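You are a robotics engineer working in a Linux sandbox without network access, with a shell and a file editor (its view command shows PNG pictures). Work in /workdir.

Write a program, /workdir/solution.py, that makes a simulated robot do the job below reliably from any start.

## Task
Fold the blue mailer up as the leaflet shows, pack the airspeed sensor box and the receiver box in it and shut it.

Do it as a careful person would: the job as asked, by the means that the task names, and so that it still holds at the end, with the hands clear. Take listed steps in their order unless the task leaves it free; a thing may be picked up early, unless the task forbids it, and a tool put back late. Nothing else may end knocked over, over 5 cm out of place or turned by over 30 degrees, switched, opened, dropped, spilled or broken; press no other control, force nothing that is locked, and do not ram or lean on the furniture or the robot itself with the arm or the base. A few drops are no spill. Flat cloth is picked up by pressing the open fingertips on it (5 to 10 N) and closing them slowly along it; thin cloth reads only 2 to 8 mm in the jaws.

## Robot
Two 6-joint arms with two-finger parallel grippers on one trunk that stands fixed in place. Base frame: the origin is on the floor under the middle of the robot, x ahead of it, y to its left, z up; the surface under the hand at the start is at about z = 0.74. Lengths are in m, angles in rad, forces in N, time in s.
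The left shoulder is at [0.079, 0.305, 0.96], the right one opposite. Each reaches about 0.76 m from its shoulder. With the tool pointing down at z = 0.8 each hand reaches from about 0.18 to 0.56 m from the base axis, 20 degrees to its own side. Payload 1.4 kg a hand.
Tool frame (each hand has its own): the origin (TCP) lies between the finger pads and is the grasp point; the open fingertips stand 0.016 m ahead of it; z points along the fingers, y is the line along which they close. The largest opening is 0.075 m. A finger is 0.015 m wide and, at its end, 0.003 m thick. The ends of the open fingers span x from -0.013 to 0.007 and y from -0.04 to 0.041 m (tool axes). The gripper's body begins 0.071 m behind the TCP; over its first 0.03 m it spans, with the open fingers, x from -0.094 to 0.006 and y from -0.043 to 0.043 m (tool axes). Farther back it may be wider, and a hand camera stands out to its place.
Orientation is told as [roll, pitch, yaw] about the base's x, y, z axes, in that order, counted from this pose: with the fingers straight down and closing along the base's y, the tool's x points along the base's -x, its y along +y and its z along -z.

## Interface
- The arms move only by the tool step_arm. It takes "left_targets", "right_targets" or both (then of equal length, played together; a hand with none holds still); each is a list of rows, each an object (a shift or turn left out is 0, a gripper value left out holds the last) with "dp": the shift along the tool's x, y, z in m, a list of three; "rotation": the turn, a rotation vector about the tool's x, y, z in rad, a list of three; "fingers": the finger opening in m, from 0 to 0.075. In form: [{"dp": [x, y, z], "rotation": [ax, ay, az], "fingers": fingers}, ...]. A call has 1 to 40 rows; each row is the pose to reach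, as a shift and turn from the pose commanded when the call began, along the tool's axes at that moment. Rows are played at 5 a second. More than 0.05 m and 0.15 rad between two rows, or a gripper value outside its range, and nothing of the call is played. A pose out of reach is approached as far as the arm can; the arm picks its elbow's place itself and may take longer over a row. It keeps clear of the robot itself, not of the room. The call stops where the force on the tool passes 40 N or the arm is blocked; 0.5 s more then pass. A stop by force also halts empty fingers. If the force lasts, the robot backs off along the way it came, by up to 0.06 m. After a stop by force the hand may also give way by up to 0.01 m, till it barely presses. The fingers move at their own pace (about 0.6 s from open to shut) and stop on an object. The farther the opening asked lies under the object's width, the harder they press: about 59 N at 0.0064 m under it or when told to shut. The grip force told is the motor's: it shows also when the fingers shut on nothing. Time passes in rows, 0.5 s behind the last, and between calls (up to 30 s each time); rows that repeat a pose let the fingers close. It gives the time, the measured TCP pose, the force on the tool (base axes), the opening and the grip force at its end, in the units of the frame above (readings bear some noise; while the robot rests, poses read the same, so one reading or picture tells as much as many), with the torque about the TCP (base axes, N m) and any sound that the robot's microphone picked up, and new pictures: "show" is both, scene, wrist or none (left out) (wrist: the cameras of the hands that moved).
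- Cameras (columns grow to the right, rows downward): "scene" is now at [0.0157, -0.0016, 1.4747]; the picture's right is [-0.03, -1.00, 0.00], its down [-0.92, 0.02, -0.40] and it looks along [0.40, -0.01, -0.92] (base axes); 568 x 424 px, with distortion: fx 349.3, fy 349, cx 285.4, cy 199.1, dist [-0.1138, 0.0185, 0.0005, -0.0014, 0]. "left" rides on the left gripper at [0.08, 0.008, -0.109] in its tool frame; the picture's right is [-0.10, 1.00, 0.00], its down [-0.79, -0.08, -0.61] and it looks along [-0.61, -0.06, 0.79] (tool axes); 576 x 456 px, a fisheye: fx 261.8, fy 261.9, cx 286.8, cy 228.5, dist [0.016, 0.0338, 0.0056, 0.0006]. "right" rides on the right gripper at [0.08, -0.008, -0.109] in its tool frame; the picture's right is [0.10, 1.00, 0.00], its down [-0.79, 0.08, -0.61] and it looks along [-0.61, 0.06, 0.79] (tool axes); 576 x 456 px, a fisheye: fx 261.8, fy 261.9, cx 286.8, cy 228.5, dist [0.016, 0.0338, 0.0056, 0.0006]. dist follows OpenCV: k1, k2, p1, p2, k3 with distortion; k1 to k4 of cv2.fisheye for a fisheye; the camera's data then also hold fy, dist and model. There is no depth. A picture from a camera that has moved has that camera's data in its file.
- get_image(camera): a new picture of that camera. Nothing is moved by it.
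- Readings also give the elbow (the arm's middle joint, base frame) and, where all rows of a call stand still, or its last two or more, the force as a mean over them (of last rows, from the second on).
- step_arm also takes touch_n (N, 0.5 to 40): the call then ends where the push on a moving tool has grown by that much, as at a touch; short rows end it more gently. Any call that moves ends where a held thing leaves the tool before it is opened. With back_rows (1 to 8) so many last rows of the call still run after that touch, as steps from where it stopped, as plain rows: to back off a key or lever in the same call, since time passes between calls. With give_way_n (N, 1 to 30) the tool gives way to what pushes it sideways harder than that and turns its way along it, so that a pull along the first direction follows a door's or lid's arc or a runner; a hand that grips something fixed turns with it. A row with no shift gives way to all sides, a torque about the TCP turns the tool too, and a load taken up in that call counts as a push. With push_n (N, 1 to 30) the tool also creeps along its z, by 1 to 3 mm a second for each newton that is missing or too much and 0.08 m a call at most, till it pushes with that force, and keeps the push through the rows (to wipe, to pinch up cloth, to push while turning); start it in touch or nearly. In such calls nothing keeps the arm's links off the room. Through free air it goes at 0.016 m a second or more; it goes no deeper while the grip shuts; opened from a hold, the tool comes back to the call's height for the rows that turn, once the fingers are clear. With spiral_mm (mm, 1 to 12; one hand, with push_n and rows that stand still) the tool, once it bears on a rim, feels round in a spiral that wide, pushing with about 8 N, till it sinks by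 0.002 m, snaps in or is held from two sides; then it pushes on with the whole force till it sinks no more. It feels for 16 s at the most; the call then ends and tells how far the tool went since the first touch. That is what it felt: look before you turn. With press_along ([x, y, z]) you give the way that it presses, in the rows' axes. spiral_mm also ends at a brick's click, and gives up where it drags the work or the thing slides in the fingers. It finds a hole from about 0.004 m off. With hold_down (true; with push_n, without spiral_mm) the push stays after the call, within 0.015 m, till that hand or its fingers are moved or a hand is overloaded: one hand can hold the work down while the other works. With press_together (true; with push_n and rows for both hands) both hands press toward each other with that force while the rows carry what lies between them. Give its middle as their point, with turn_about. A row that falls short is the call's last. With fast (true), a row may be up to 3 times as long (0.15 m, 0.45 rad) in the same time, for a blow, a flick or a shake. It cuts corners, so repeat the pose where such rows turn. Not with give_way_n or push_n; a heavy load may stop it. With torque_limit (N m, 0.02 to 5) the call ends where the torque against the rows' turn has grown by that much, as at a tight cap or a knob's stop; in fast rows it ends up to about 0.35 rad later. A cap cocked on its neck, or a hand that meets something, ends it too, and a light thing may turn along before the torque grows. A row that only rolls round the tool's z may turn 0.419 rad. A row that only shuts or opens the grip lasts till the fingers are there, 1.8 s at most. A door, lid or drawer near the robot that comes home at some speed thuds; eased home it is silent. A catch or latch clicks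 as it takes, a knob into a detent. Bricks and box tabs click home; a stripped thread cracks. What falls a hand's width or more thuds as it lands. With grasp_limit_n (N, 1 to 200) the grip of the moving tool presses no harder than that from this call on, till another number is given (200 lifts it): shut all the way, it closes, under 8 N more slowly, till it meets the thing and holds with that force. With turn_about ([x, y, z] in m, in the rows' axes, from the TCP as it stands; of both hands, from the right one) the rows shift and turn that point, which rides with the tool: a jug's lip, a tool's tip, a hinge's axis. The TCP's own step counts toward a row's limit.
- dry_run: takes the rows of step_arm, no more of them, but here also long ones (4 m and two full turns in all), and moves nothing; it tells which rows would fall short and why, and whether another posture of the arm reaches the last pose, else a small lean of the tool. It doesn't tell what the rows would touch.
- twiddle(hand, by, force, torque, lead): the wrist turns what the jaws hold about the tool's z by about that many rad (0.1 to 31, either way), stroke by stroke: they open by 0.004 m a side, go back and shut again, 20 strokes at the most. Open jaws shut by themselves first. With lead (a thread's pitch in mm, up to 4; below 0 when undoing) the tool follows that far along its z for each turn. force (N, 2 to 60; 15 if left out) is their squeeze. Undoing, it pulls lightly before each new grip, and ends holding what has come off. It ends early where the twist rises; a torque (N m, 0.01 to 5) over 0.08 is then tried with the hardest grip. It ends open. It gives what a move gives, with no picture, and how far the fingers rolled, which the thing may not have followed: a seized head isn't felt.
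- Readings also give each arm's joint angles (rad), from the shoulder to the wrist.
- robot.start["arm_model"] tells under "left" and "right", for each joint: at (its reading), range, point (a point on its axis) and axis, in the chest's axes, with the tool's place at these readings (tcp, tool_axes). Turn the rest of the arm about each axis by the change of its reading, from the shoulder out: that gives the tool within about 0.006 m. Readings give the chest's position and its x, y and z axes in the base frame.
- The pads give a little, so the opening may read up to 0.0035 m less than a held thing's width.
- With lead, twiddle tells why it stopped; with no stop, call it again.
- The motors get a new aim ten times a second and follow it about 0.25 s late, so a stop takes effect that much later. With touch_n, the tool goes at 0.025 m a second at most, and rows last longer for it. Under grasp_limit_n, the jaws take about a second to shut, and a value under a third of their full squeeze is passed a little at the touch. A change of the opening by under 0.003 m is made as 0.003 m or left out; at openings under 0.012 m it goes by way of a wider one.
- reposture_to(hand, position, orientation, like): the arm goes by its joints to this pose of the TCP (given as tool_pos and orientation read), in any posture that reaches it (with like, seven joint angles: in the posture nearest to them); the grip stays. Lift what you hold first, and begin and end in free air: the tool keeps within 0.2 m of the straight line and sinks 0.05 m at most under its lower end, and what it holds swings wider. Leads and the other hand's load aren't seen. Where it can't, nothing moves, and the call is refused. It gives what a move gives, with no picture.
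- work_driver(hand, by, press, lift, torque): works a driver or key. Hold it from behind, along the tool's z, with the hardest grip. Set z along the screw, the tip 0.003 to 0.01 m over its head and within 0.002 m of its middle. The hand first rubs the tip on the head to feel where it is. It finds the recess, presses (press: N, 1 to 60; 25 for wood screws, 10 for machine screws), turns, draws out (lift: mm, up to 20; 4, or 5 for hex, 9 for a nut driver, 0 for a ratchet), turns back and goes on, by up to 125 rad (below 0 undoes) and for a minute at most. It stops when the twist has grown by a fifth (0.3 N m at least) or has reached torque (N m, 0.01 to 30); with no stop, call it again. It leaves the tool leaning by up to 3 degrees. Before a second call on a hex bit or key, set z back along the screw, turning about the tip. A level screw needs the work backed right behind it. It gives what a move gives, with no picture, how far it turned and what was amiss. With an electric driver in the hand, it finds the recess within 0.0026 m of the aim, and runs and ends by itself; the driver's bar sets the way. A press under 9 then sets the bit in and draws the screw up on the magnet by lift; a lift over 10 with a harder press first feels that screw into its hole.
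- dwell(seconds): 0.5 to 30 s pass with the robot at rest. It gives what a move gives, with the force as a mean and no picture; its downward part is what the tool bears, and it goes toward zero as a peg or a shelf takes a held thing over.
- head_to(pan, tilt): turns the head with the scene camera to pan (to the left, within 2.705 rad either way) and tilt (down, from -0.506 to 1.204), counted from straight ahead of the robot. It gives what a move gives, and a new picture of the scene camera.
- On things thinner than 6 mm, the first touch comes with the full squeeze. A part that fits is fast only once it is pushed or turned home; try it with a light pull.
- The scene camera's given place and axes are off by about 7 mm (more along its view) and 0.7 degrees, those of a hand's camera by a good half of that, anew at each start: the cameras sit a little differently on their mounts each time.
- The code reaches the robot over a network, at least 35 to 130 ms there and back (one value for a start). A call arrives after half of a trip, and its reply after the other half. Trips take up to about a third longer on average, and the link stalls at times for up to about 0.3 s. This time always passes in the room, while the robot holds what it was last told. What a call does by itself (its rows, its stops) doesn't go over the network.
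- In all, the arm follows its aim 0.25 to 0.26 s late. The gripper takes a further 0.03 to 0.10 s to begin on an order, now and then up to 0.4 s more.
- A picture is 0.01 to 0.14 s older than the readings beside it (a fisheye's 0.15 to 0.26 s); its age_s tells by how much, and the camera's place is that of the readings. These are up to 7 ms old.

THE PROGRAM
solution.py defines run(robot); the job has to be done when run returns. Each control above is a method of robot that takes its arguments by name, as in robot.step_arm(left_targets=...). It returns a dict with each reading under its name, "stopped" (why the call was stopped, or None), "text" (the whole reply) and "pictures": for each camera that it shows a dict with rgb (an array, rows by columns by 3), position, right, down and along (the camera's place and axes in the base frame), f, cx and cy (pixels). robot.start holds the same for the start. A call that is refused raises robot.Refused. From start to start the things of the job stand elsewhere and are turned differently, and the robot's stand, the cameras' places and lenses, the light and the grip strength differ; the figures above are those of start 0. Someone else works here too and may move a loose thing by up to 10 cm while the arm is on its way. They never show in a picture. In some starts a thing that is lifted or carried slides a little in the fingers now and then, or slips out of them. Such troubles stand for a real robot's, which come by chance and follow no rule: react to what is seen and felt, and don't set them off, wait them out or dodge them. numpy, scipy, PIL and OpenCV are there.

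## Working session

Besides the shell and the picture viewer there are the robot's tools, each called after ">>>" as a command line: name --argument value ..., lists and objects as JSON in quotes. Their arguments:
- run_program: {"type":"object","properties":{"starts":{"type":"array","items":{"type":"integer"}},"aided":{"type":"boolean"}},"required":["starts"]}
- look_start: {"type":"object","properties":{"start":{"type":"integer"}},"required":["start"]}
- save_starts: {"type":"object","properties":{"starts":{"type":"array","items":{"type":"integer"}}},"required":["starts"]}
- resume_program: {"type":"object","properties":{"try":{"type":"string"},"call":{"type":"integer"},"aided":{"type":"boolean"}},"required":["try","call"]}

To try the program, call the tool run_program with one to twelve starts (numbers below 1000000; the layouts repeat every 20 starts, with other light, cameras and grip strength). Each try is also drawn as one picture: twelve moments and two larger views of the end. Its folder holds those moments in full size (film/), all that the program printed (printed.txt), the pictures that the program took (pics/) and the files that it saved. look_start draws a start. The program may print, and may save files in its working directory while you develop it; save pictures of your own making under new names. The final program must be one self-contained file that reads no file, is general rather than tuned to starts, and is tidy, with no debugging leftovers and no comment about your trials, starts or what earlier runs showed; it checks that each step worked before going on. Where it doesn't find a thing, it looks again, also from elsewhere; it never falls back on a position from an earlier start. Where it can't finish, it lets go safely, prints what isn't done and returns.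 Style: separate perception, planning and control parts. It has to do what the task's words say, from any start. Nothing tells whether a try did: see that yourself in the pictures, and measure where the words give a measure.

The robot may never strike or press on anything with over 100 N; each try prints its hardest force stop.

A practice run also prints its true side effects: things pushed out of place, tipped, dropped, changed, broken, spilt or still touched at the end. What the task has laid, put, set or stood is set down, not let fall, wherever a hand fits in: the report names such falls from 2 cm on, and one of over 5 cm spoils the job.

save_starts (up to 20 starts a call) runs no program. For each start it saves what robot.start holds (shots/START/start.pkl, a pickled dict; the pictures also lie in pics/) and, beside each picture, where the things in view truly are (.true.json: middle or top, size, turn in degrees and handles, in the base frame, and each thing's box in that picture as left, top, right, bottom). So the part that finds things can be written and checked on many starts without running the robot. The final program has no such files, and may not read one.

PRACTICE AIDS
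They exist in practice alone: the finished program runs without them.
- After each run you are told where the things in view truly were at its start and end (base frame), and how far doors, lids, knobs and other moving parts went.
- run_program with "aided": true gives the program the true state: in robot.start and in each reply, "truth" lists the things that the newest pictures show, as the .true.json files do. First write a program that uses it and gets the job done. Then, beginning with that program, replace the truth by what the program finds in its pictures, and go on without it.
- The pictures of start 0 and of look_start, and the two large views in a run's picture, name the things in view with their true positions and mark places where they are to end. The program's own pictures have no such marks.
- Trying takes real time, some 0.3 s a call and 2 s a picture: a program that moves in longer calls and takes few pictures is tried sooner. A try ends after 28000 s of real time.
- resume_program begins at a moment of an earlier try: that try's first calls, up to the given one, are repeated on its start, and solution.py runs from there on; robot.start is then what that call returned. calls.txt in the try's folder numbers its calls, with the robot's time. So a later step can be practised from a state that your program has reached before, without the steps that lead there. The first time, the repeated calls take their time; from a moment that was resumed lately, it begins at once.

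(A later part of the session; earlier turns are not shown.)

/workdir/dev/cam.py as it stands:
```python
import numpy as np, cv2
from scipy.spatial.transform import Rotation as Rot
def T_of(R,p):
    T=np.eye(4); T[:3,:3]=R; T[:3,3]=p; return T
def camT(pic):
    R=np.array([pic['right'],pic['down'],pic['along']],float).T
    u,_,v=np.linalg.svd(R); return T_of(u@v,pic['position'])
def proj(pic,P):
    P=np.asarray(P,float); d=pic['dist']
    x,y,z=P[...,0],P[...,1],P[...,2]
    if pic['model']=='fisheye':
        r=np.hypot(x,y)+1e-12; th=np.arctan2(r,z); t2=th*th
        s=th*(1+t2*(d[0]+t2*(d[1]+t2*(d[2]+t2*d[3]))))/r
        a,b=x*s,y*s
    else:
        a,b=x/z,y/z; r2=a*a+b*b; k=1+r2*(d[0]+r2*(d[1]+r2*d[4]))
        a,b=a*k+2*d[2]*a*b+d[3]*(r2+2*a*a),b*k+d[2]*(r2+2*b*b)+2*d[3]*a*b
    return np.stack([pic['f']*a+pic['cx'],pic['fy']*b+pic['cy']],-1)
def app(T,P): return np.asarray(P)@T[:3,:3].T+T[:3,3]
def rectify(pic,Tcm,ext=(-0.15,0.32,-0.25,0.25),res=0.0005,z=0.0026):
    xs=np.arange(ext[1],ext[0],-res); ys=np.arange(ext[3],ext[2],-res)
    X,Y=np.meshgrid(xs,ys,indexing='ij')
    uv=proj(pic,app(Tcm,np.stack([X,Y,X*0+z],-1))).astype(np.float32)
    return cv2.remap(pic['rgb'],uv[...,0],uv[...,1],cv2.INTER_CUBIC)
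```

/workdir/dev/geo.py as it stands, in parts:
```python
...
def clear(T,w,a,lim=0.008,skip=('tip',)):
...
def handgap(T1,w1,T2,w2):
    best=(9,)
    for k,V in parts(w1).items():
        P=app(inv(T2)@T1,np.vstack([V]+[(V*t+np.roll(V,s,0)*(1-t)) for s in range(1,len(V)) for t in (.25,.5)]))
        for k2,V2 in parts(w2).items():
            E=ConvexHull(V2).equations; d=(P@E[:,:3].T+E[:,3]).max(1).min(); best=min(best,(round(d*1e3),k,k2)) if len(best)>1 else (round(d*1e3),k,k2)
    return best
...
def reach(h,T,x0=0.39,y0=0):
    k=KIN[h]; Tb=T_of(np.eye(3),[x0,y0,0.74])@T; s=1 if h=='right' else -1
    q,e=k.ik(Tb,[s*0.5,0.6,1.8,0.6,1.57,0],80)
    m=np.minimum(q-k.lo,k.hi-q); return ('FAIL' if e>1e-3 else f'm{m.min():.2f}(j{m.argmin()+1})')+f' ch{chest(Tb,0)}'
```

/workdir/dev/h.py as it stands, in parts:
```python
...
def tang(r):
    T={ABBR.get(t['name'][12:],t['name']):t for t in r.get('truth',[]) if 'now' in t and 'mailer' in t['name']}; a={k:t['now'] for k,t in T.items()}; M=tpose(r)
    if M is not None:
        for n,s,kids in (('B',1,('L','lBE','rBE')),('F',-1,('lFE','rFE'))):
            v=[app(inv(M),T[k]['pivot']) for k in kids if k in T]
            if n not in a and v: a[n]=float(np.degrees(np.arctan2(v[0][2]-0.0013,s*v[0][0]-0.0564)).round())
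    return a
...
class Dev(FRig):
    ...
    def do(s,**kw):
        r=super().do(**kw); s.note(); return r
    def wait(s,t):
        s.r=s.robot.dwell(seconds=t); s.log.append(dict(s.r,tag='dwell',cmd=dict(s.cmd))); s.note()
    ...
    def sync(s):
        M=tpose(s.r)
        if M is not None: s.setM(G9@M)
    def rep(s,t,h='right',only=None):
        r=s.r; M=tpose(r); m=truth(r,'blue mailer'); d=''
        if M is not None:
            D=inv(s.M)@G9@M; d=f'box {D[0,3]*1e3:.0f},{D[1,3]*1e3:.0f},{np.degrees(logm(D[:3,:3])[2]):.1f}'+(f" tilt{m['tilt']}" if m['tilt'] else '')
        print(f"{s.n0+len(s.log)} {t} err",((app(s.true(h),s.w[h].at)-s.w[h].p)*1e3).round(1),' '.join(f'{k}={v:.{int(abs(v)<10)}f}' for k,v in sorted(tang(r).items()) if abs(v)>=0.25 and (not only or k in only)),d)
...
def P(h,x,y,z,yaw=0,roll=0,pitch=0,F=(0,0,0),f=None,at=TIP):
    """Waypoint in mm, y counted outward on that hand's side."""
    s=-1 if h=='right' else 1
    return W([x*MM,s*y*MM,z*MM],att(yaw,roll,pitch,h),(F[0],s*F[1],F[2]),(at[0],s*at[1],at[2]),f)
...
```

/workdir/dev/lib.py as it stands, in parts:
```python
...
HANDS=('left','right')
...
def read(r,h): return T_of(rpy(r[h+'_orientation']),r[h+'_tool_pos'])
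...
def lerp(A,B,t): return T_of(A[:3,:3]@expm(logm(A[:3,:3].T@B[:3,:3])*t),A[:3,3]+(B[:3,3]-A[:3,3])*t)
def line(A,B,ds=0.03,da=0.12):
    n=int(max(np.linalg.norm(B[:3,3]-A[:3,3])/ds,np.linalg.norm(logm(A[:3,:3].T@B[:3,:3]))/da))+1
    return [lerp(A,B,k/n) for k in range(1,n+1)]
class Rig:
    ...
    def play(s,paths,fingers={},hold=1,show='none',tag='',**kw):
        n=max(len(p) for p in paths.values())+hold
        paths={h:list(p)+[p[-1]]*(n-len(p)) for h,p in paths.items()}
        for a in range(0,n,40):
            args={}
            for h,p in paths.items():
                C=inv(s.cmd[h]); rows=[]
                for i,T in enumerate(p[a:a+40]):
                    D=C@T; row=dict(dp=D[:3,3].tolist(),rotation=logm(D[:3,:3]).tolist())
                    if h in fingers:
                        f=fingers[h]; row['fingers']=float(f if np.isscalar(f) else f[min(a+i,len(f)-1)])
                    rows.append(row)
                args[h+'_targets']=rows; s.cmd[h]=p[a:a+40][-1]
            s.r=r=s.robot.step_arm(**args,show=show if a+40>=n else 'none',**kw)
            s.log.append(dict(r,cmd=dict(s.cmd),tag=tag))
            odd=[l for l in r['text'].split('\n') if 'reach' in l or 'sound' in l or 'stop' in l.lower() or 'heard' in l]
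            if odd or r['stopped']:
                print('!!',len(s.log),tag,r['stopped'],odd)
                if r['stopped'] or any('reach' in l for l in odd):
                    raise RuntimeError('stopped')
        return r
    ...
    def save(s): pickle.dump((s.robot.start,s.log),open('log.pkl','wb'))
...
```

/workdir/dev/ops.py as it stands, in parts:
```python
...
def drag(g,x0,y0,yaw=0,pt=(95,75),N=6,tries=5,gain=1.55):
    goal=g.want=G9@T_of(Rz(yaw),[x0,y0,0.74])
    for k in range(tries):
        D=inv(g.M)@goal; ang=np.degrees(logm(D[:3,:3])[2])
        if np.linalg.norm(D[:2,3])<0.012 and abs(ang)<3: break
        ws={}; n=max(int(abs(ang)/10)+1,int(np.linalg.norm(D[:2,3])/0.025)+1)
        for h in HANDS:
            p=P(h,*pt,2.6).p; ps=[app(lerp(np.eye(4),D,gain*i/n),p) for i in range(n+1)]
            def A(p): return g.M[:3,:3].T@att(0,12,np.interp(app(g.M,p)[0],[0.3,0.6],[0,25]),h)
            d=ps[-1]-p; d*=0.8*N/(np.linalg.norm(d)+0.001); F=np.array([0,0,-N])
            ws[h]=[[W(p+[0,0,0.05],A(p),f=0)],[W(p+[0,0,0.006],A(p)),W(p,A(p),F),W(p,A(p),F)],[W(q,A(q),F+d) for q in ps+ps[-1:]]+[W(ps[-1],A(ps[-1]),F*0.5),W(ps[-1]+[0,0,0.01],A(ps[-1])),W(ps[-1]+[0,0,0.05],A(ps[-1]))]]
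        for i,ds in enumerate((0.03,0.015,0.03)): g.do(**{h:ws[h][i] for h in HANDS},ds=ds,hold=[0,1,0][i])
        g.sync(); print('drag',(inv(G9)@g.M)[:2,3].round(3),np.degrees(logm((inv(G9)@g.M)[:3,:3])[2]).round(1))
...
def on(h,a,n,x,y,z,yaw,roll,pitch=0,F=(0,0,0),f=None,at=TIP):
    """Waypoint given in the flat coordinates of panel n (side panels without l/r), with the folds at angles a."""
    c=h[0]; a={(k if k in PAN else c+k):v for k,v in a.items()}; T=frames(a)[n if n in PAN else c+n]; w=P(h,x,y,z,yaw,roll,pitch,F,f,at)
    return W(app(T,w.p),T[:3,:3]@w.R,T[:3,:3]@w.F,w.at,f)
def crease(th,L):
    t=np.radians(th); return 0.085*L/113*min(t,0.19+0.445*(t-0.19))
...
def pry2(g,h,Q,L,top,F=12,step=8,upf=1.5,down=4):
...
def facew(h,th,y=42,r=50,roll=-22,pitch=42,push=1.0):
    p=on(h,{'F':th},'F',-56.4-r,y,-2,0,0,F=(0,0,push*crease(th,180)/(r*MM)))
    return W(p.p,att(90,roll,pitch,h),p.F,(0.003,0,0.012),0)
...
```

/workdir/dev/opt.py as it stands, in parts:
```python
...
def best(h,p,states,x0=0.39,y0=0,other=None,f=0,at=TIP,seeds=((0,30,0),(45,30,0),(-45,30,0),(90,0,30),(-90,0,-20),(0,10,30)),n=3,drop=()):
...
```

```bash
cd /workdir
cat > /tmp/t.py <<'E'
import sys; sys.path.insert(0,'/workdir/dev')
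from opt import *
from ops import on
hd=P('left',10,55,2.6,90,-6,35,f=0)
for ear,sg in (('BE',1),('FE',-1)):
  for e in (-8,45,90,132):
    a={'F':80,'B':78,ear:e}; w=on('right',a,ear,sg*(56.4+22),90+44,-4,0,0); p=w.p*1e3*[1,-1,1]
    print(ear,e); best('right',tuple(p.round()),[{'F':80,'B':78,'r'+ear:e}],0.405,other=[hd],n=3,seeds=((0,45,0),(45,30,10),(-45,40,0),(90,0,30),(-80,0,-20)))
E
time python /tmp/t.py
```

```text
BE -8
    (np.float64(72.0), np.float64(133.0), np.float64(20.0)) [-93.  52. -14.] fin+:11 fin-:14 body:17
    (np.float64(72.0), np.float64(133.0), np.float64(20.0)) [22. 65.  9.] fin+:7 fin-:12 body:16
    (np.float64(72.0), np.float64(133.0), np.float64(20.0)) [84. 33. 48.] body:9 fin+:9 cam:10
BE 45
    (np.float64(34.0), np.float64(125.0), np.float64(29.0)) [14. 65.  1.] fin+:25 fin-:25 body:25
    (np.float64(34.0), np.float64(125.0), np.float64(29.0)) [33. 64. 18.] body:24 fin+:24 fin-:24
    (np.float64(34.0), np.float64(125.0), np.float64(29.0)) [-42.  35. -33.] fin+:16 fin-:17 body:19
BE 90
    (np.float64(18.0), np.float64(95.0), np.float64(32.0)) [-19.  65.   1.] body:29 fin+:30 fin-:30
    (np.float64(18.0), np.float64(95.0), np.float64(32.0)) [ 6. 61. 32.] fin+:27 body:27 fin-:28
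    (np.float64(18.0), np.float64(95.0), np.float64(32.0)) [-78.  23. -35.] fin+:21 fin-:21 root-:24
BE 132
    (np.float64(26.0), np.float64(64.0), np.float64(30.0)) [ 92. -28.  44.] body:22 fin-:23 fin+:24
    (np.float64(26.0), np.float64(64.0), np.float64(30.0)) [-79.  32. -30.] body:21 fin+:23 fin-:24
    (np.float64(26.0), np.float64(64.0), np.float64(30.0)) [-21.  67.  12.] body:21 root-:22 root+:24
FE -8
    (np.float64(-71.0), np.float64(133.0), np.float64(21.0)) [-80.  38.  -2.] fin+:14 j3:17 fin-:19
    (np.float64(-71.0), np.float64(133.0), np.float64(21.0)) [-12.  67.  13.] fin+:9 body:12 fin-:13
    (np.float64(-71.0), np.float64(133.0), np.float64(21.0)) [79. 36. -0.] fin+:5 fin-:12 motor:13
FE 45
    (np.float64(-33.0), np.float64(125.0), np.float64(28.0)) [-39.  60.  -0.] fin+:27 fin-:29 j3:32
    (np.float64(-33.0), np.float64(125.0), np.float64(28.0)) [-11.  58.  23.] fin+:27 fin-:27 body:30
    (np.float64(-33.0), np.float64(125.0), np.float64(28.0)) [18. 62. 23.] fin+:20 fin-:21 body:25
FE 90
    (np.float64(-17.0), np.float64(95.0), np.float64(31.0)) [-13.  64.   2.] body:29 fin+:30 fin-:30
    (np.float64(-17.0), np.float64(95.0), np.float64(31.0)) [-79.  24. -34.] fin+:21 fin-:21 root-:24
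    (np.float64(-17.0), np.float64(95.0), np.float64(31.0)) [87.  6. 54.] fin+:13 fin-:13 cam:14
FE 132
    (np.float64(-25.0), np.float64(64.0), np.float64(29.0)) [-78. -11. -34.] fin+:21 fin-:21 body:23
    (np.float64(-25.0), np.float64(64.0), np.float64(29.0)) [75. 19. 47.] fin+:21 body:21 root+:22
    (np.float64(-25.0), np.float64(64.0), np.float64(29.0)) [-14.  67.   3.] fin+:19 fin-:19 root+:19
real	0m6.603s
user	0m6.696s
sys	0m0.048s
```

```bash
cd /workdir; cat >> dev/ops.py <<'E'
def earw(h,a,ear,e,yaw,roll=63,pitch=5,r=43,zz=14,gap=0,push=1.0):
    sg=1 if ear=='BE' else -1
    p=on(h,{**a,ear:e},ear,sg*(56.4+zz),90+r,-gap,0,0,F=(0,0,push*crease(max(e,0),57)/(r*MM)))
    return W(p.p,att(yaw,roll,pitch,h),p.F,(0.003 if sg>0 else -0.008,0,0.012),0)
def earpath(h,a,ear):
    if ear=='BE': return [earw(h,a,ear,0,12,gap=10,zz=22,push=0)]+[earw(h,a,ear,e,y,zz=z) for e,y,z in ((15,12,20),(40,8,17),(65,0,14),(90,-8,13),(112,-12,13),(135,-15,13))]
    return [earw(h,a,ear,0,-15,gap=14,zz=22,push=0)]+[earw(h,a,ear,e,y,zz=z) for e,y,z in ((15,-15,20),(40,-15,17),(65,-15,14),(90,-15,13),(112,-15,13),(135,-15,13))]
E
cat > /tmp/t.py <<'E'
import sys; sys.path.insert(0,'/workdir/dev')
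from ops import *
hd=P('left',10,55,2.6,90,-6,35,f=0); a={'F':80,'B':78}
for ear in ('BE','FE'):
    for w,e in zip(earpath('right',a,ear),(0,15,40,65,90,112,135)):
        print(ear,e,(w.p*1e3).round(),reach('right',w.T,0.405),clear(w.T,0,{**a,'rBE':70,'r'+ear:e},0.015),handgap(w.T,0,hd.T,0)[0])
E
python /tmp/t.py
```

```text
BE 0 [  72. -133.   20.] m0.44(j5) ch210 fin+/rBE:6 fin-/rBE:7 149
BE 15 [  51. -132.   23.] m0.44(j5) ch189 fin+/rBE:0 fin-/rBE:1 body/rI:14 145
BE 40 [  34. -124.   23.] m0.43(j5) ch164 fin+/rBE:2 fin-/rBE:3 body/rI:14 142
BE 65 [  22. -109.   23.] m0.46(j5) ch137 fin+/rBE:4 fin-/rBE:5 body/rI:14 140
BE 90 [ 17. -91.  23.] m0.55(j5) ch120 fin+/rBE:6 fin-/rBE:7 body/rI:14 124
BE 112 [ 20. -75.  22.] m0.62(j5) ch118 fin+/rBE:7 fin-/rBE:7 body/rW:10 body/rP:14 body/rO:14 109
BE 135 [ 28. -61.  21.] m0.68(j5) ch123 fin+/rBE:1 fin-/rBE:2 body/rW:3 fin-/B:9 fin+/B:10 101
FE 0 [ -75. -133.   20.] m0.44(j3) ch12 fin+/rFE:6 fin-/rFE:7 148
FE 15 [ -50. -132.   23.] m0.54(j3) ch35 fin+/rFE:0 fin-/rFE:2 148
FE 40 [ -33. -124.   23.] m0.58(j5) ch52 fin+/rFE:3 fin-/rFE:4 body/rI:15 144
FE 65 [ -21. -109.   22.] m0.61(j5) ch64 fin+/rFE:6 fin-/rFE:7 body/rI:13 134
FE 90 [-16. -91.  22.] m0.65(j5) ch68 fin+/rFE:3 fin-/rFE:4 body/rI:13 120
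FE 112 [-19. -75.  21.] m0.66(j4) ch66 fin+/rFE:-0 fin-/rFE:-0 body/rO:13 body/rP:13 body/rI:13 107
FE 135 [-28. -61.  20.] m0.59(j4) ch57 fin+/rFE:-4 fin-/rFE:-3 fin-/F:6 root+/rFE:7 fin+/F:7 95
```

```bash
cd /workdir; python - <<'E'
s=open('dev/ops.py').read()
s=s.replace("(0.003 if sg>0 else -0.008,0,0.012),0)","(-0.0025+sg*np.interp(e,[50,120],[0.0055,-0.0055]),0,0.012),0)")
s=s.replace("[earw(h,a,ear,e,y,zz=z) for e,y,z in ((15,12,20),(40,8,17),(65,0,14),(90,-8,13),(112,-12,13),(135,-15,13))]","[earw(h,a,ear,e,y,r,zz=z) for e,y,r,z in ((15,12,62,21),(40,5,62,19),(65,-5,63,17),(90,-15,64,16),(112,-24,65,16),(136,-28,65,16))]")
s=s.replace("((15,-15,20),(40,-15,17),(65,-15,14),(90,-15,13),(112,-15,13),(135,-15,13))","((15,-15,21),(40,-15,19),(65,-12,17),(90,-10,16),(112,-8,16),(136,-5,16))")
open('dev/ops.py','w').write(s)
E
python /tmp/t.py | sed -n '6,7p;13,14p'
cat > solution.py <<'E'
import sys; sys.path.insert(0,'/workdir/dev')
from ops import *
def run(robot):
    g=Dev(robot,'053',59); h='right'; a={'F':80,'B':78}
    try:
        g.sync()
        g.do(right=[P(h,-60,120,120,70,0,25),P(h,0,200,90,20,45,10),P(h,70,175,30,12,62,5)])
        for ear in ('BE','FE'):
            ws=earpath(h,a,ear); w=ws[0]
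            g.do(right=[W(w.p+[0,-0.035,0.005],w.R,at=w.at),w]); g.rep('pre')
            g.do(right=ws[1:5],hold=0); g.rep('90')
            g.do(right=ws[5:],show='both'); g.rep('135'); g.wait(8)
            w=ws[-1]; g.do(right=[W(w.p+[0,-0.02,0],w.R,at=w.at),W([0,-0.17,0.03],w.R,at=w.at)]); g.rep('off')
    finally: g.save()
E
python dev/mock.py 2>&1 | tail -5
```

```text
BE 112 [ 20. -75.  25.] m0.52(j4) ch97 fin+/rBE:7 fin-/rBE:8 body/rO:13 body/rP:14 body/rI:15 94
BE 135 [ 30. -60.  23.] m0.44(j4) ch103 fin-/rBE:6 fin+/rBE:7 body/rO:12 body/rP:14 body/rI:14 80
FE 112 [-19. -75.  24.] m0.58(j5) ch83 fin+/rBE:3 fin-/rBE:4 fin+/rFE:5 fin-/rFE:5 body/rW:15 113
FE 135 [-29. -60.  22.] m0.58(j5) ch79 fin+/rBE:0 fin-/rBE:1 fin+/rFE:4 fin-/rFE:4 root+/rBE:4 101
mock ok 11 calls 209 s
```

>>> resume_program --try "053_start9" --call 59 --aided true

```text
start 9: the program ran to its end; ended at 211 s after 11 calls; force stops 0; side effects: spares is still touched; picture: runs/054_start9/film.png
truly, at the start (base frame, m): blue mailer middle [0.315, -0.036, 0.741], turned -68.0 degrees; airspeed sensor box middle [0.467, 0.218, 0.749], turned -48.0 degrees; blue mailer inside top [0.319, -0.035, 0.743], turned -68.0 degrees; receiver box middle [0.572, -0.236, 0.749], turned -75.0 degrees; carbon tube middle [0.367, 0.462, 0.759], turned 0.0 degrees; spruce stringer middle [0.367, 0.422, 0.758], turned 0.0 degrees; leading edge strip middle [0.367, 0.375, 0.765], turned 0.0 degrees; battery pack middle [0.357, -0.465, 0.75], turned -86.0 degrees; strip holder middle [0.367, 0.38, 0.75], turned -90.0 degrees; trailing edge strip middle [0.367, 0.312, 0.76], turned 0.0 degrees; clamp bar middle [0.337, -0.615, 0.746], turned -90.0 degrees; autopilot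 middle [0.462, -0.465, 0.748], turned -180.0 degrees; satellite antenna middle [0.552, -0.465, 0.773], turned -90.0 degrees; peg strip middle [0.337, -0.765, 0.749], turned -90.0 degrees; blue mailer right inner wall middle [0.387, -0.217, 0.741], turned to 0.0 degrees (shut 90.0, open 0.0); antenna holder middle [0.552, -0.465, 0.75], turned -90.0 degrees
truly, at the end (base frame, m): blue mailer middle [0.404, -0.002, 0.741], turned -89.0 degrees; airspeed sensor box middle [0.49, 0.224, 0.749], turned -59.0 degrees; blue mailer inside top [0.408, -0.002, 0.743], turned -89.0 degrees; receiver box middle [0.577, -0.218, 0.749], turned -75.0 degrees; blue mailer right inner wall middle [0.405, -0.197, 0.742], turned to -0.0 degrees (shut 90.0, open 0.0); blue mailer right wall top middle [0.405, -0.162, 0.742], turned to -0.0 degrees (shut 90.0, open 0.0); blue mailer right outer wall middle [0.405, -0.127, 0.742], turned to 0.0 degrees (shut 90.0, open 0.0); blue mailer left outer wall middle [0.403, 0.123, 0.742], turned to 0.0 degrees (shut 90.0, open 0.0); blue mailer left back ear middle [0.469, 0.113, 0.77], turned to -1.1 degrees (shut 90.0, open 0.0); blue mailer back wall middle [0.47, -0.002, 0.771], turned to 71.0 degrees (shut 90.0, open 0.0); blue mailer right front ear middle [0.364, -0.097, 0.777], turned to 79.4 degrees (shut 90.0, open 0.0); blue mailer right back ear middle [0.447, -0.095, 0.778], turned to 83.2 degrees (shut 90.0, open 0.0); blue mailer left front ear middle [0.338, 0.112, 0.771], turned to -1.0 degrees (shut 90.0, open 0.0); blue mailer left wall top middle [0.402, 0.157, 0.742], turned to -0.1 degrees (shut 90.0, open 0.0); blue mailer front wall middle [0.339, -0.003, 0.772], turned to 75.0 degrees (shut 90.0, open 0.0); blue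 mailer left lid wing middle [0.497, 0.104, 0.854], turned to 0.1 degrees (shut 90.0, open 0.0)
truly, parts that move: blue mailer right inner wall turns from 90 (shut) to 0 (open) degrees: 0 at the start, 0 to 0 on the way, -0 at the end; blue mailer right lid wing turns from 90 (shut) to 0 (open) degrees: 15.9 at the start, -4.6 to 15.9 on the way, 2.1 at the end; blue mailer left outer wall turns from 90 (shut) to 0 (open) degrees: 0.2 at the start, -4.5 to 2.2 on the way, 0 at the end; blue mailer left back ear turns from 90 (shut) to 0 (open) degrees: 0.1 at the start, -3.5 to 0.1 on the way, -1.1 at the end; blue mailer back wall turns from 90 (shut) to 0 (open) degrees: 68.7 at the start, 30.1 to 79.2 on the way, 71 at the end; blue mailer left wall top turns from 90 (shut) to 0 (open) degrees: -0 at the start, -0.1 to 2 on the way, -0.1 at the end; blue mailer left front ear turns from 90 (shut) to 0 (open) degrees: 0.2 at the start, -1 to 0.4 on the way, -1 at the end; blue mailer right back ear turns from 90 (shut) to 0 (open) degrees: 0.1 at the start, -3.5 to 140.6 on the way, 83.2 at the end
61 pre err [-3.  -2.8 -5.9] B=78 F=80 lBE=-1.1 lFE=-1.0 rBE=-1.1 rW=2.1 box 0,-0,0.1
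62 90 err [-0.5 -2.  -3.3] B=78 F=80 lBE=-1.1 lFE=-1.0 rBE=91 rFE=-1.0 rW=2.1 box -0,0,0.0
63 135 err [1.9 0.2 2.4] B=71 F=80 L=0.6 lBE=-1.1 lFE=-1.0 rBE=141 rFE=-1.0 rW=2.1 box 0,-0,0.1
65 off err [ 0.4  0.8 -2.1] B=71 F=80 lBE=-1.1 lFE=-1.0 rBE=83 rFE=-1.0 box 0,-0,0.1
66 pre err [ 0.6 -2.   2.2] B=71 F=80 L=0.6 lBE=-1.1 lFE=-1.0 rFE=-1.0 box 0,-0,0.1
67 90 err [-0.  -2.6  2.2] B=71 F=80 lBE=-1.1 lFE=-1.0 rBE=83 rFE=90 box 0,-0,0.1
68 135 err [-1.8 -0.9  2.5] B=71 F=75 lBE=-1.1 lFE=-1.0 rBE=83 rFE=134 box 0,-0,0.1
70 off err [-1.2  1.5 -2.7] B=71 F=75 lBE=-1.1 lFE=-1.0 rBE=83 rFE=79 box 0,-0,0.1
```

```bash
cd /workdir; python - <<'E'
s=open('dev/ops.py').read()
i=s.index('def earpath')
s=s[:i]+'''def earpath(h,a,ear):
    """The finger sinks as it goes, which draws the wall upright."""
    wall=ear[0]; A=lambda e:{**a,wall:np.interp(e,[0,90],[a[wall],90])}
    yaws=(12,12,5,-5,-15,-24,-28) if ear=='BE' else (-15,-15,-15,-12,-10,-8,-5)
    return [earw(h,A(e),ear,e,y,r,zz=z,gap=0 if e else 12,push=e>0) for e,y,r,z in zip((0,15,40,65,90,112,130),yaws,(62,62,62,62,62,62,62),(32,32,30,28,25,22,19))]
def flapw(h,O,PI,roll,pitch,f=0,s=38,push=1.0,I=None):
    """Inner finger's tip on the back of the inner wall, s mm from its hinge."""
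    p=on(h,{'O':O,'P':PI,'I':PI if I is None else I},'I',0,163+s,-1,0,0,F=(0,0,push*crease(PI,107)/0.042))
    return W(p.p,att(0,roll,pitch,h),p.F,(0.002,(f/2+0.001)*(-1 if h=='right' else 1)*-1*-1,0.012),f)
'''
open('dev/ops.py','w').write(s)
E
cat > /tmp/t.py <<'E'
import sys; sys.path.insert(0,'/workdir/dev')
from ops import *
hd=P('left',10,55,2.6,90,-6,35,f=0); a={'F':80,'B':78}
for ear in ('BE','FE'):
    for w,e in zip(earpath('right',a,ear),(0,15,40,65,90,112,130)):
        print(ear,e,(w.p*1e3).round(),clear(w.T,0,{**a,'rBE':70,'r'+ear:e},0.008))
for O,PI,roll,pitch,f in ((20,10,52,15,0),(40,16,58,22,0),(58,24,62,25,0.02),(76,35,60,25,0.06),(88,45,47,25,0.064),(90,60,34,25,0.05),(90,75,20,25,0.031),(90,90,0,25,0.0093)):
    w=flapw('right',O,PI,roll,pitch,f); A={**a,'rBE':88,'rFE':88,'rO':O,'rP':PI,'rI':PI}
    print(O,PI,(w.p*1e3).round(),(app(w.T,[0,f/2,0.012])*1e3).round(),(app(w.T,[0,-f/2,0.012])*1e3).round(),reach('right',w.T,0.405),clear(w.T,f,A,0.012),handgap(w.T,f,hd.T,0)[0])
E
python /tmp/t.py
```

```text
BE 0 [  76. -133.   30.] fin+/rBE:8
BE 15 [  52. -132.   35.] fin+/rBE:-0 fin-/rBE:1
BE 40 [  33. -124.   34.] fin+/rBE:2 fin-/rBE:3
BE 65 [  20. -109.   31.] fin+/rBE:4 fin-/rBE:4
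BE 90 [ 13. -91.  26.] fin+/rBE:6 fin-/rBE:7
BE 112 [ 16. -75.  23.] 
BE 130 [ 23. -63.  20.] 
FE 0 [ -75. -133.   31.] fin+/rFE:4 fin-/rFE:5
FE 15 [ -51. -132.   34.] fin+/rFE:-0 fin-/rFE:2
FE 40 [ -33. -124.   34.] fin+/rFE:2 fin-/rFE:3
FE 65 [ -19. -109.   31.] fin+/rFE:5 fin-/rFE:6
FE 90 [-13. -91.  26.] fin+/rFE:5 fin-/rFE:6
FE 112 [-16. -75.  23.] fin+/rBE:-0 fin-/rBE:1 fin+/rFE:5 fin-/rFE:6
FE 130 [-23. -63.  20.] fin+/rBE:-4 fin-/rBE:-3 root+/rBE:5 fin+/rFE:5 fin-/rFE:5
20 10 [   0. -189.   49.] [   2. -189.   50.] [   2. -189.   50.] m0.64(j5) ch96 fin+/rI:-3 fin-/rI:0 170
40 16 [   0. -159.   83.] [   2. -159.   84.] [   2. -159.   84.] m0.61(j5) ch85 fin+/rI:3 fin-/rI:4 135
58 24 [   0. -119.   99.] [   2. -110.  118.] [   2. -120.  100.] m0.63(j3) ch81 fin+/rI:5 fin-/rI:8 101
76 35 [  0. -76.  92.] [  2. -46. 145.] [  2. -76.  93.] m0.66(j3) ch81 fin-/rI:6 65
88 45 [  0. -53.  73.] [  2.  -9. 121.] [  2. -53.  74.] m0.78(j3) ch81 fin-/rI:5 20
90 60 [  0. -53.  51.] [  2. -12.  80.] [  2. -53.  52.] m0.87(j3) ch81 fin-/rI:2 fin-/rP:5 root-/rP:10 root-/rI:10 fin-/rO:11 29
90 75 [  0. -66.  34.] [  2. -36.  46.] [  2. -65.  36.] m0.96(j3) ch81 fin-/rI:-4 fin-/rP:-4 fin-/rO:1 fin-/rFE:4 root-/rO:6 41
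90 90 [  0. -84.  26.] [  2. -74.  27.] [  2. -83.  27.] m1.11(j3) ch81 fin-/rP:-6 fin-/rI:-5 fin-/rO:-4 fin-/rFE:-3 fin-/rBE:1 42
```

```bash
cd /workdir; sed -i "s/(f\/2+0.001)\*(-1 if h=='right' else 1)\*-1\*-1/(f\/2+0.001)*(1 if h=='right' else -1)/" dev/ops.py; python /tmp/t.py | tail -8
```

```text
20 10 [   0. -189.   49.] [   2. -190.   48.] [   2. -190.   48.] m0.64(j5) ch96 fin+/rI:-4 fin-/rI:2 171
40 16 [   0. -159.   83.] [   2. -160.   82.] [   2. -160.   82.] m0.60(j5) ch85 fin+/rI:4 fin-/rI:6 137
58 24 [   0. -119.   99.] [   2. -121.   98.] [   2. -130.   80.] m0.63(j3) ch81 fin+/rI:8 fin-/rI:11 104
76 35 [  0. -76.  92.] [  2. -77.  91.] [   2. -107.   40.] m0.64(j3) ch81 fin-/rO:6 fin+/rI:6 81
88 45 [  0. -53.  73.] [  2. -54.  73.] [  2. -98.  26.] m0.70(j3) ch81 fin+/rI:5 fin-/rO:6 fin-/rFE:7 70
90 60 [  0. -53.  51.] [  2. -55.  51.] [  2. -96.  23.] m0.78(j3) ch81 fin+/rI:4 fin-/rO:4 fin-/rFE:5 fin-/rBE:9 68
90 75 [  0. -66.  34.] [  2. -67.  35.] [  2. -96.  24.] m0.88(j3) ch81 fin+/rI:2 fin-/rO:4 fin-/rFE:4 fin+/rP:7 root+/rI:7 66
90 90 [  0. -84.  26.] [  2. -85.  27.] [  2. -95.  27.] m1.08(j3) ch81 fin-/rO:0 fin+/rI:0 fin+/rP:0 fin-/rP:0 fin-/rBE:1 51
```

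```bash
cd /workdir; cat > solution.py <<'E'
import sys; sys.path.insert(0,'/workdir/dev')
from ops import *
def run(robot):
    g=Dev(robot,'053',59); h='right'; a={'F':80,'B':78}; K=('B','F','rBE','rFE','rO','rP','rI')
    try:
        g.sync()
        g.do(right=[P(h,-60,120,120,70,0,25),P(h,0,200,90,20,45,10),P(h,70,175,40,12,62,5)])
        for ear in ('BE','FE'):
            ws=earpath(h,a,ear); w=ws[0]
            g.do(right=[W(w.p+[0,-0.035,0.005],w.R,at=w.at),w])
            g.do(right=ws[1:]); g.rep('130',only=K); g.wait(5)
            w=ws[-1]; g.do(right=[W(w.p+[0,-0.02,0.002],w.R,at=w.at),W([0,-0.17,0.04],w.R,at=w.at)]); g.rep('off',only=K)
        g.do(right=[P(h,0,230,60,0,20,5,f=0.05)]); g.sync()
        Q=lambda d,z,a,b:P(h,0,223.6+d,z,0,5,0,F=(0,-a,b),at=(0,0.025,0.012),f=0.05)
        pry2(g,h,Q,60,40,F=9); g.rep('off',only=K)
        S=lambda y,z,F=0:P(h,0,y,z,0,52,15,F=(0,0,F),f=0,at=(0.003,0.002,0.012))
        g.do(right=[S(250,45),S(246,8)]); g.do(right=[S(240,1,-1),S(214,1,-1)],ds=0.012); g.rep('in',only=K)
        g.do(right=[S(203,12),flapw(h,20,10,52,15)],ds=0.012); g.rep('20',only=K)
        for A in ((40,16,58,22,0),(58,24,62,25,0.02),(76,35,60,25,0.06),(88,45,47,25,0.064),(90,60,34,25,0.05),(90,75,20,25,0.031),(90,86,6,25,0.016)):
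            g.do(right=[flapw(h,*A)],show='wrist' if A[1] in (45,75,86) else 'none'); g.rep(str(A[:2]),only=K)
    finally: g.save()
E
python dev/mock.py 2>&1 | tail -5
```

```text
WARN call 6 chest (6, 'right') hands (99,)
mock ok 25 calls 227 s
```

>>> resume_program --try "053_start9" --call 59 --aided true

```text
start 9: the program crashed; ended at 228 s after 24 calls; force stops 0; side effects: spares is still touched; spares right side is still touched; spares right inner is still touched; picture: runs/055_start9/film.png
truly, at the start (base frame, m): blue mailer middle [0.315, -0.036, 0.741], turned -68.0 degrees; airspeed sensor box middle [0.467, 0.218, 0.749], turned -48.0 degrees; blue mailer inside top [0.319, -0.035, 0.743], turned -68.0 degrees; receiver box middle [0.572, -0.236, 0.749], turned -75.0 degrees; carbon tube middle [0.367, 0.462, 0.759], turned 0.0 degrees; spruce stringer middle [0.367, 0.422, 0.758], turned 0.0 degrees; leading edge strip middle [0.367, 0.375, 0.765], turned 0.0 degrees; battery pack middle [0.357, -0.465, 0.75], turned -86.0 degrees; strip holder middle [0.367, 0.38, 0.75], turned -90.0 degrees; trailing edge strip middle [0.367, 0.312, 0.76], turned 0.0 degrees; clamp bar middle [0.337, -0.615, 0.746], turned -90.0 degrees; autopilot middle [0.462, -0.465, 0.748], turned -180.0 degrees; satellite antenna middle [0.552, -0.465, 0.773], turned -90.0 degrees; peg strip middle [0.337, -0.765, 0.749], turned -90.0 degrees; blue mailer right inner wall middle [0.387, -0.217, 0.741], turned to 0.0 degrees (shut 90.0, open 0.0); antenna holder middle [0.552, -0.465, 0.75], turned -90.0 degrees
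truly, at the end (base frame, m): blue mailer middle [0.405, 0.0, 0.741], turned -89.0 degrees; airspeed sensor box middle [0.49, 0.224, 0.749], turned -59.0 degrees; blue mailer inside top [0.409, 0.001, 0.743], turned -89.0 degrees; receiver box middle [0.577, -0.218, 0.749], turned -75.0 degrees; blue mailer right wall top middle [0.407, -0.089, 0.807], turned to 38.3 degrees (shut 90.0, open 0.0); blue mailer right inner wall middle [0.406, -0.063, 0.79], turned to 89.1 degrees (shut 90.0, open 0.0); blue mailer right outer wall middle [0.407, -0.092, 0.773], turned to 91.5 degrees (shut 90.0, open 0.0); blue mailer right back ear middle [0.45, -0.086, 0.778], turned to 96.5 degrees (shut 90.0, open 0.0); blue mailer right front ear middle [0.364, -0.088, 0.778], turned to 96.4 degrees (shut 90.0, open 0.0); blue mailer left outer wall middle [0.402, 0.125, 0.742], turned to 0.0 degrees (shut 90.0, open 0.0); blue mailer back wall middle [0.472, 0.002, 0.771], turned to 70.8 degrees (shut 90.0, open 0.0); blue mailer left back ear middle [0.469, 0.117, 0.77], turned to -1.1 degrees (shut 90.0, open 0.0); blue mailer front wall middle [0.338, -0.001, 0.771], turned to 71.5 degrees (shut 90.0, open 0.0); blue mailer right lid wing middle [0.501, -0.103, 0.854], turned to 2.1 degrees (shut 90.0, open 0.0); blue mailer left front ear middle [0.336, 0.114, 0.77], turned to -1.0 degrees (shut 90.0, open 0.0); blue mailer left wall top middle [0.401, 0.16, 0.742], turned to -0.1 degrees (shut 90.0, open 0.0)
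truly, parts that move: blue mailer right inner wall turns from 90 (shut) to 0 (open) degrees: 0 at the start, 0 to 89.4 on the way, 89.1 at the end; blue mailer left outer wall turns from 90 (shut) to 0 (open) degrees: 0 at the start, 0 to 0 on the way, 0 at the end; blue mailer left back ear turns from 90 (shut) to 0 (open) degrees: -1.1 at the start, -1.1 to -1.1 on the way, -1.1 at the end; blue mailer back wall turns from 90 (shut) to 0 (open) degrees: 78.5 at the start, 70.8 to 78.5 on the way, 70.8 at the end; blue mailer left front ear turns from 90 (shut) to 0 (open) degrees: -1 at the start, -1 to -1 on the way, -1 at the end; blue mailer front wall turns from 90 (shut) to 0 (open) degrees: 80 at the start, 71.5 to 80 on the way, 71.5 at the end; blue mailer left wall top turns from 90 (shut) to 0 (open) degrees: -0.1 at the start, -0.1 to -0.1 on the way, -0.1 at the end; blue mailer right front ear turns from 90 (shut) to 0 (open) degrees: -1 at the start, -1 to 127.5 on the way, 96.4 at the end
62 130 err [ 3.  -0.8  3.4] B=73 F=80 rBE=132 rFE=-1.0 box -0,0,0.0
64 off err [ 0.4  0.1 -2.2] B=73 F=80 rBE=77 rFE=-1.0 box 0,-0,0.1
66 130 err [-1.9 -0.6  1.2] B=73 F=77 rBE=77 rFE=127 box 0,-0,0.1
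68 off err [ 0.8 -2.9 -0.1] B=73 F=77 rBE=77 rFE=74 box 0,-0,0.1
73 F9 step8 lift -5.0 -0.0 err [-0.7 -4.7 -3.6] F=77 box 0,-0,-0.0
74 off err [ 1.3 -1.6 -3. ] B=73 F=77 rBE=77 rFE=74 box 0,-0,-0.0
76 in err [  1.3 -10.   -2.5] B=73 F=77 rBE=77 rFE=74 box 0,-0,-0.0
77 20 err [ 3.7 -7.6 -5.4] B=73 F=77 rBE=77 rFE=74 rO=14 box 1,1,0.2
78 (40, 16) err [ 2.2 -1.9 -5.3] B=73 F=77 rBE=77 rFE=74 rO=43 box 1,1,0.2
79 (58, 24) err [ 1.7 -2.   0.4] B=72 F=74 rBE=81 rFE=82 rO=69 box 1,1,0.2
80 (76, 35) err [-0.3 -3.   1. ] B=72 F=74 rBE=99 rFE=100 rO=93 box 1,1,0.2
81 (88, 45) err [ 0.7 -1.3  2.7] B=72 F=73 rBE=112 rFE=112 rI=18 rO=96 rP=55 box 1,1,0.2
82 (90, 60) err [ 6.7  2.9 12. ] B=72 F=73 rBE=113 rFE=113 rI=42 rO=96 rP=56 box 1,1,0.2
!! 24  stopped in row 4 (right hand): the held thing left the tool; the commanded pose is now the measured one ['stopped in row 4 (right hand): the held thing left the tool; the commanded pose is now the measured one']
Traceback (most recent call last):
  File "solution.py", line 20, in run
    g.do(right=[flapw(h,*A)],show='wrist' if A[1] in (45,75,86) else 'none'); g.rep(str(A[:2]),only=K)
    ~~~~^^^^^^^^^^^^^^^^^^^^^^^^^^^^^^^^^^^^^^^^^^^^^^^^^^^^^^^^^^^^^^^^^^^^
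  File "/workdir/dev/h.py", line 39, in do
    r=super().do(**kw); s.note(); return r
  File "/workdir/dev/lib.py", line 152, in do
    return s.play(out,fs,**kw)
           ~~~~~~^^^^^^^^^^^^^
  File "/workdir/dev/lib.py", line 72, in play
    raise RuntimeError('stopped')
RuntimeError: stopped
```

```bash
cd /workdir; python - <<'E'
import cv2,glob,numpy as np
fs=sorted(glob.glob('/workdir/runs/055_start9/pics/*right.png'))
cv2.imwrite('tmp/a.png',(255*(np.hstack([cv2.imread(f) for f in fs])/255.)**0.7).astype(np.uint8))
E
```

```text
(no output)
```

View /workdir/tmp/a.png

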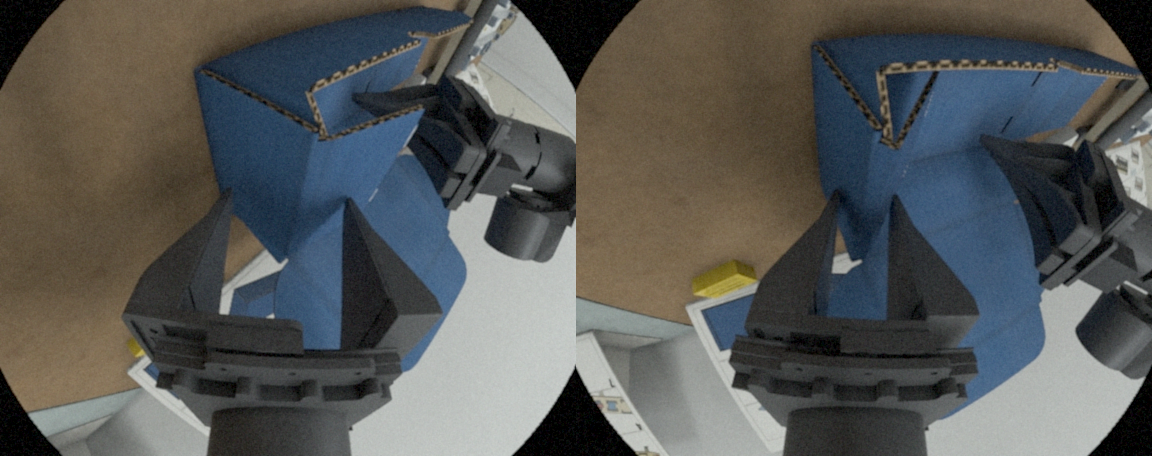

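```bash
cd /workdir; python - <<'E'
s=open('dev/lib.py').read()
s=s.replace("""                if r['stopped'] or any('reach' in l for l in odd):""","""                if r['stopped'] and 'held thing' in r['stopped']:
                    import re
                    i=a+int(re.search(r'row (\\d+)',r['stopped']).group(1))-1; P={}
                    for h,p in paths.items():
                        s.cmd[h]=read(r,h); P[h]=p[min(i,len(p)-1):]
                    m=max(len(line(s.cmd[h],P[h][0],0.045,0.14)) for h in P)
                    P={h:[lerp(s.cmd[h],p[0],k/m) for k in range(1,m)]+p for h,p in P.items()}
                    Fs={h:(f if np.isscalar(f) else [f[min(i,len(f)-1)]]*(m-1)+list(f[min(i,len(f)-1):])) for h,f in fingers.items()}
                    return s.play(P,Fs,hold=0,show=show,**kw)
                if r['stopped'] or any('reach' in l for l in odd):""")
s=s.replace("print('!!',len(s.log),tag,r['stopped'],odd)","print('!!',len(s.log),tag,[o[:90] for o in odd])")
open('dev/lib.py','w').write(s)
E
cat > solution.py <<'E'
import sys; sys.path.insert(0,'/workdir/dev')
from ops import *
def run(robot):
    g=Dev(robot,'055',81); h='right'; a={'F':80,'B':78}; K=('B','F','rBE','rFE','rO','rP','rI')
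    try:
        for A in ((90,60,34,25,0.05),(90,75,20,25,0.031),(90,86,6,25,0.016)):
            g.do(right=[flapw(h,*A)]); g.rep(str(A[:2]),only=K)
        G=lambda z,F,f=0:P(h,0,89.8,z,0,0,25,F=(0,0,-F),f=f)
        g.do(right=[G(26,0)],hold=6,grasp_limit_n=8,show='wrist'); g.rep(f"sq {g.r['right_gripper_width']} {g.r['right_finger_force']}",only=K)
        for F in (10,20):
            g.do(right=[G(20,F)],hold=5,show='wrist'); g.rep(f"dn {g.r['right_gripper_width']} {g.r['right_finger_force']}",only=K)
        print(g.r['text'])
        g.do(right=[G(20,0)]); g.do(right=[G(20,0,0.04)],hold=3,show='wrist'); g.rep('open',only=K)
    finally: g.save()
E
python dev/mock.py 2>&1 | tail -5
```

```text
mock ok 8 calls 239 s
```

>>> resume_program --try "055_start9" --call 81 --aided true

```text
start 9: the program ran to its end; ended at 241 s after 9 calls; force stops 0; side effects: spares is still touched; spares right inner is still touched; picture: runs/056_start9/film.png
truly, at the start (base frame, m): blue mailer middle [0.315, -0.036, 0.741], turned -68.0 degrees; airspeed sensor box middle [0.467, 0.218, 0.749], turned -48.0 degrees; blue mailer inside top [0.319, -0.035, 0.743], turned -68.0 degrees; receiver box middle [0.572, -0.236, 0.749], turned -75.0 degrees; carbon tube middle [0.367, 0.462, 0.759], turned 0.0 degrees; spruce stringer middle [0.367, 0.422, 0.758], turned 0.0 degrees; leading edge strip middle [0.367, 0.375, 0.765], turned 0.0 degrees; battery pack middle [0.357, -0.465, 0.75], turned -86.0 degrees; strip holder middle [0.367, 0.38, 0.75], turned -90.0 degrees; trailing edge strip middle [0.367, 0.312, 0.76], turned 0.0 degrees; clamp bar middle [0.337, -0.615, 0.746], turned -90.0 degrees; autopilot middle [0.462, -0.465, 0.748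], turned -180.0 degrees; satellite antenna middle [0.552, -0.465, 0.773], turned -90.0 degrees; peg strip middle [0.337, -0.765, 0.749], turned -90.0 degrees; blue mailer right inner wall middle [0.387, -0.217, 0.741], turned to 0.0 degrees (shut 90.0, open 0.0); antenna holder middle [0.552, -0.465, 0.75], turned -90.0 degrees
truly, at the end (base frame, m): blue mailer middle [0.41, 0.004, 0.741], turned -88.0 degrees; airspeed sensor box middle [0.49, 0.224, 0.749], turned -59.0 degrees; blue mailer inside top [0.414, 0.004, 0.743], turned -88.0 degrees; receiver box middle [0.577, -0.218, 0.749], turned -75.0 degrees; blue mailer right inner wall middle [0.412, -0.066, 0.788], turned to 104.0 degrees (shut 90.0, open 0.0); blue mailer right wall top middle [0.413, -0.089, 0.808], turned to 33.4 degrees (shut 90.0, open 0.0); blue mailer right outer wall middle [0.413, -0.09, 0.773], turned to 89.0 degrees (shut 90.0, open 0.0); blue mailer right back ear middle [0.455, -0.085, 0.778], turned to 89.1 degrees (shut 90.0, open 0.0); blue mailer right front ear middle [0.371, -0.088, 0.778], turned to 89.1 degrees (shut 90.0, open 0.0); blue mailer left outer wall middle [0.407, 0.129, 0.742], turned to 0.0 degrees (shut 90.0, open 0.0); blue mailer back wall middle [0.476, 0.006, 0.772], turned to 72.3 degrees (shut 90.0, open 0.0); blue mailer left back ear middle [0.473, 0.121, 0.77], turned to -1.1 degrees (shut 90.0, open 0.0); blue mailer front wall middle [0.344, 0.002, 0.771], turned to 72.7 degrees (shut 90.0, open 0.0); blue mailer left front ear middle [0.341, 0.117, 0.77], turned to -1.0 degrees (shut 90.0, open 0.0); blue mailer right lid wing middle [0.504, -0.099, 0.855], turned to 2.1 degrees (shut 90.0, open 0.0); blue mailer left wall top middle [0.406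, 0.164, 0.742], turned to -0.1 degrees (shut 90.0, open 0.0)
truly, parts that move: blue mailer right inner wall turns from 90 (shut) to 0 (open) degrees: 0 at the start, 0 to 109 on the way, 104 at the end; blue mailer left outer wall turns from 90 (shut) to 0 (open) degrees: 0 at the start, 0 to 0.2 on the way, 0 at the end; blue mailer left back ear turns from 90 (shut) to 0 (open) degrees: -1.1 at the start, -1.1 to -1.1 on the way, -1.1 at the end; blue mailer back wall turns from 90 (shut) to 0 (open) degrees: 78.5 at the start, 70.8 to 78.5 on the way, 72.3 at the end; blue mailer left front ear turns from 90 (shut) to 0 (open) degrees: -1 at the start, -1 to -1 on the way, -1 at the end; blue mailer front wall turns from 90 (shut) to 0 (open) degrees: 80 at the start, 71.3 to 80 on the way, 72.7 at the end; blue mailer left wall top turns from 90 (shut) to 0 (open) degrees: -0.1 at the start, -0.1 to -0.1 on the way, -0.1 at the end; blue mailer right front ear turns from 90 (shut) to 0 (open) degrees: -1 at the start, -1 to 127.5 on the way, 89.1 at the end
82 (90, 60) err [ 5.9  2.8 11.6] B=72 F=73 rBE=112 rFE=113 rI=43 rO=96 rP=55 box 1,1,0.2
!! 2  ['stopped in row 4 (right hand): the held thing left the tool; the commanded pose is now the']
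84 (90, 75) err [ 9.2  3.5 16.9] B=71 F=71 rBE=94 rFE=94 rI=98 rO=91 rP=35 box 1,3,0.6
85 (90, 86) err [14.7 10.9 21.4] B=71 F=71 rBE=89 rFE=89 rI=109 rO=89 rP=32 box 6,6,0.9
86 sq 0.0245 9.6 err [16.9 14.4 24.9] B=71 F=72 rBE=89 rFE=89 rI=107 rO=89 rP=32 box 7,6,0.9
87 dn 0.0248 10.5 err [17.1 12.5 28.9] B=72 F=72 rBE=89 rFE=89 rI=107 rO=89 rP=32 box 7,6,0.9
88 dn 0.0277 11.2 err [12.8 10.4 17.5] B=72 F=72 rBE=89 rFE=89 rI=108 rO=89 rP=32 box 7,6,0.9
time: 237.4
left_tool_pos: [0.4198, 0.052, 0.7651]
left_orientation: [0.258, -0.653, -1.737]
left_ft_force: [0.0, 0.7, 1.3]
left_mean force: [0.37, -0.08, 1.02]
left_wrist_torque: [-0.02, 0.03, -0.02]
left_gripper_width: 0.0
left_finger_force: 43.3
left_joint angles: [0.501, 0.618, 0.0, 2.054, -0.045, 1.08, -1.018]
left_elbow: [0.2121, 0.2172, 1.1752]
right_tool_pos: [0.4154, -0.0863, 0.7886]
right_orientation: [0.044, -0.442, -0.043]
right_ft_force: [-3.5, -2.2, 26.9]
right_mean force: [-4.71, -2.45, 29.16]
right_wrist_torque: [0.24, -0.09, 0.0]
right_gripper_width: 0.0277
right_finger_force: 11.2
right_joint angles: [0.571, 0.559, 0.0, 1.929, 0.262, 1.784, 0.562]
right_elbow: [0.194, -0.2141, 1.184]
right joints allow a turn about the tool's z of: [1.396, -2.793]
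chest position: [-0.0003, 0.0001, 0.96]
chest axes: [[1.0, 0.0, 0.0005], [0.0, 1.0, 0.0], [-0.0005, 0.0, 1.0]]
head pan, tilt: [-0.276, 1.061]
90 open err [19.  16.4 20.7] B=72 F=73 rBE=89 rFE=89 rI=104 rO=89 rP=33 box 7,6,0.9
```

```bash
cd /workdir; python - <<'E'
s=open('dev/lib.py').read()
s=s.replace("""                    for h,p in paths.items():
                        s.cmd[h]=read(r,h); P[h]=p[min(i,len(p)-1):]
""","""                    for h in HANDS:
                        p=paths.get(h,[s.cmd[h]]*n); s.cmd[h]=read(r,h); P[h]=p[min(i,len(p)-1):]
""").replace("m=max(len(line(s.cmd[h],P[h][0],0.045,0.14)) for h in P)","m=max(len(line(s.cmd[h],P[h][0],0.03,0.12)) for h in P)")
open('dev/lib.py','w').write(s)
E
cat > solution.py <<'E'
import sys; sys.path.insert(0,'/workdir/dev')
from ops import *
def run(robot):
    g=Dev(robot,'053',55); h='right'; K=('F',)
    try:
        for T,push in ((0,2),(0,2),(0,2),(30,2),(90,2),(1,4),(30,4)):
            g.do(right=[facew(h,120),facew(h,143,push=push)]); a=tang(g.r).get('F')
            for t in range(0,T,30): g.wait(min(30,T))
            b=tang(g.r).get('F')
            g.do(right=[facew(h,120,push=0.4),facew(h,95,push=0.2),facew(h,70,push=0)]); c=tang(g.r).get('F'); g.wait(15); print(T,push,a,b,c,tang(g.r).get('F'))
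            g.do(right=[facew(h,95)])
    finally: g.save()
E
python dev/mock.py 2>&1 | tail -5
```

```text
mock ok 34 calls 431 s
```

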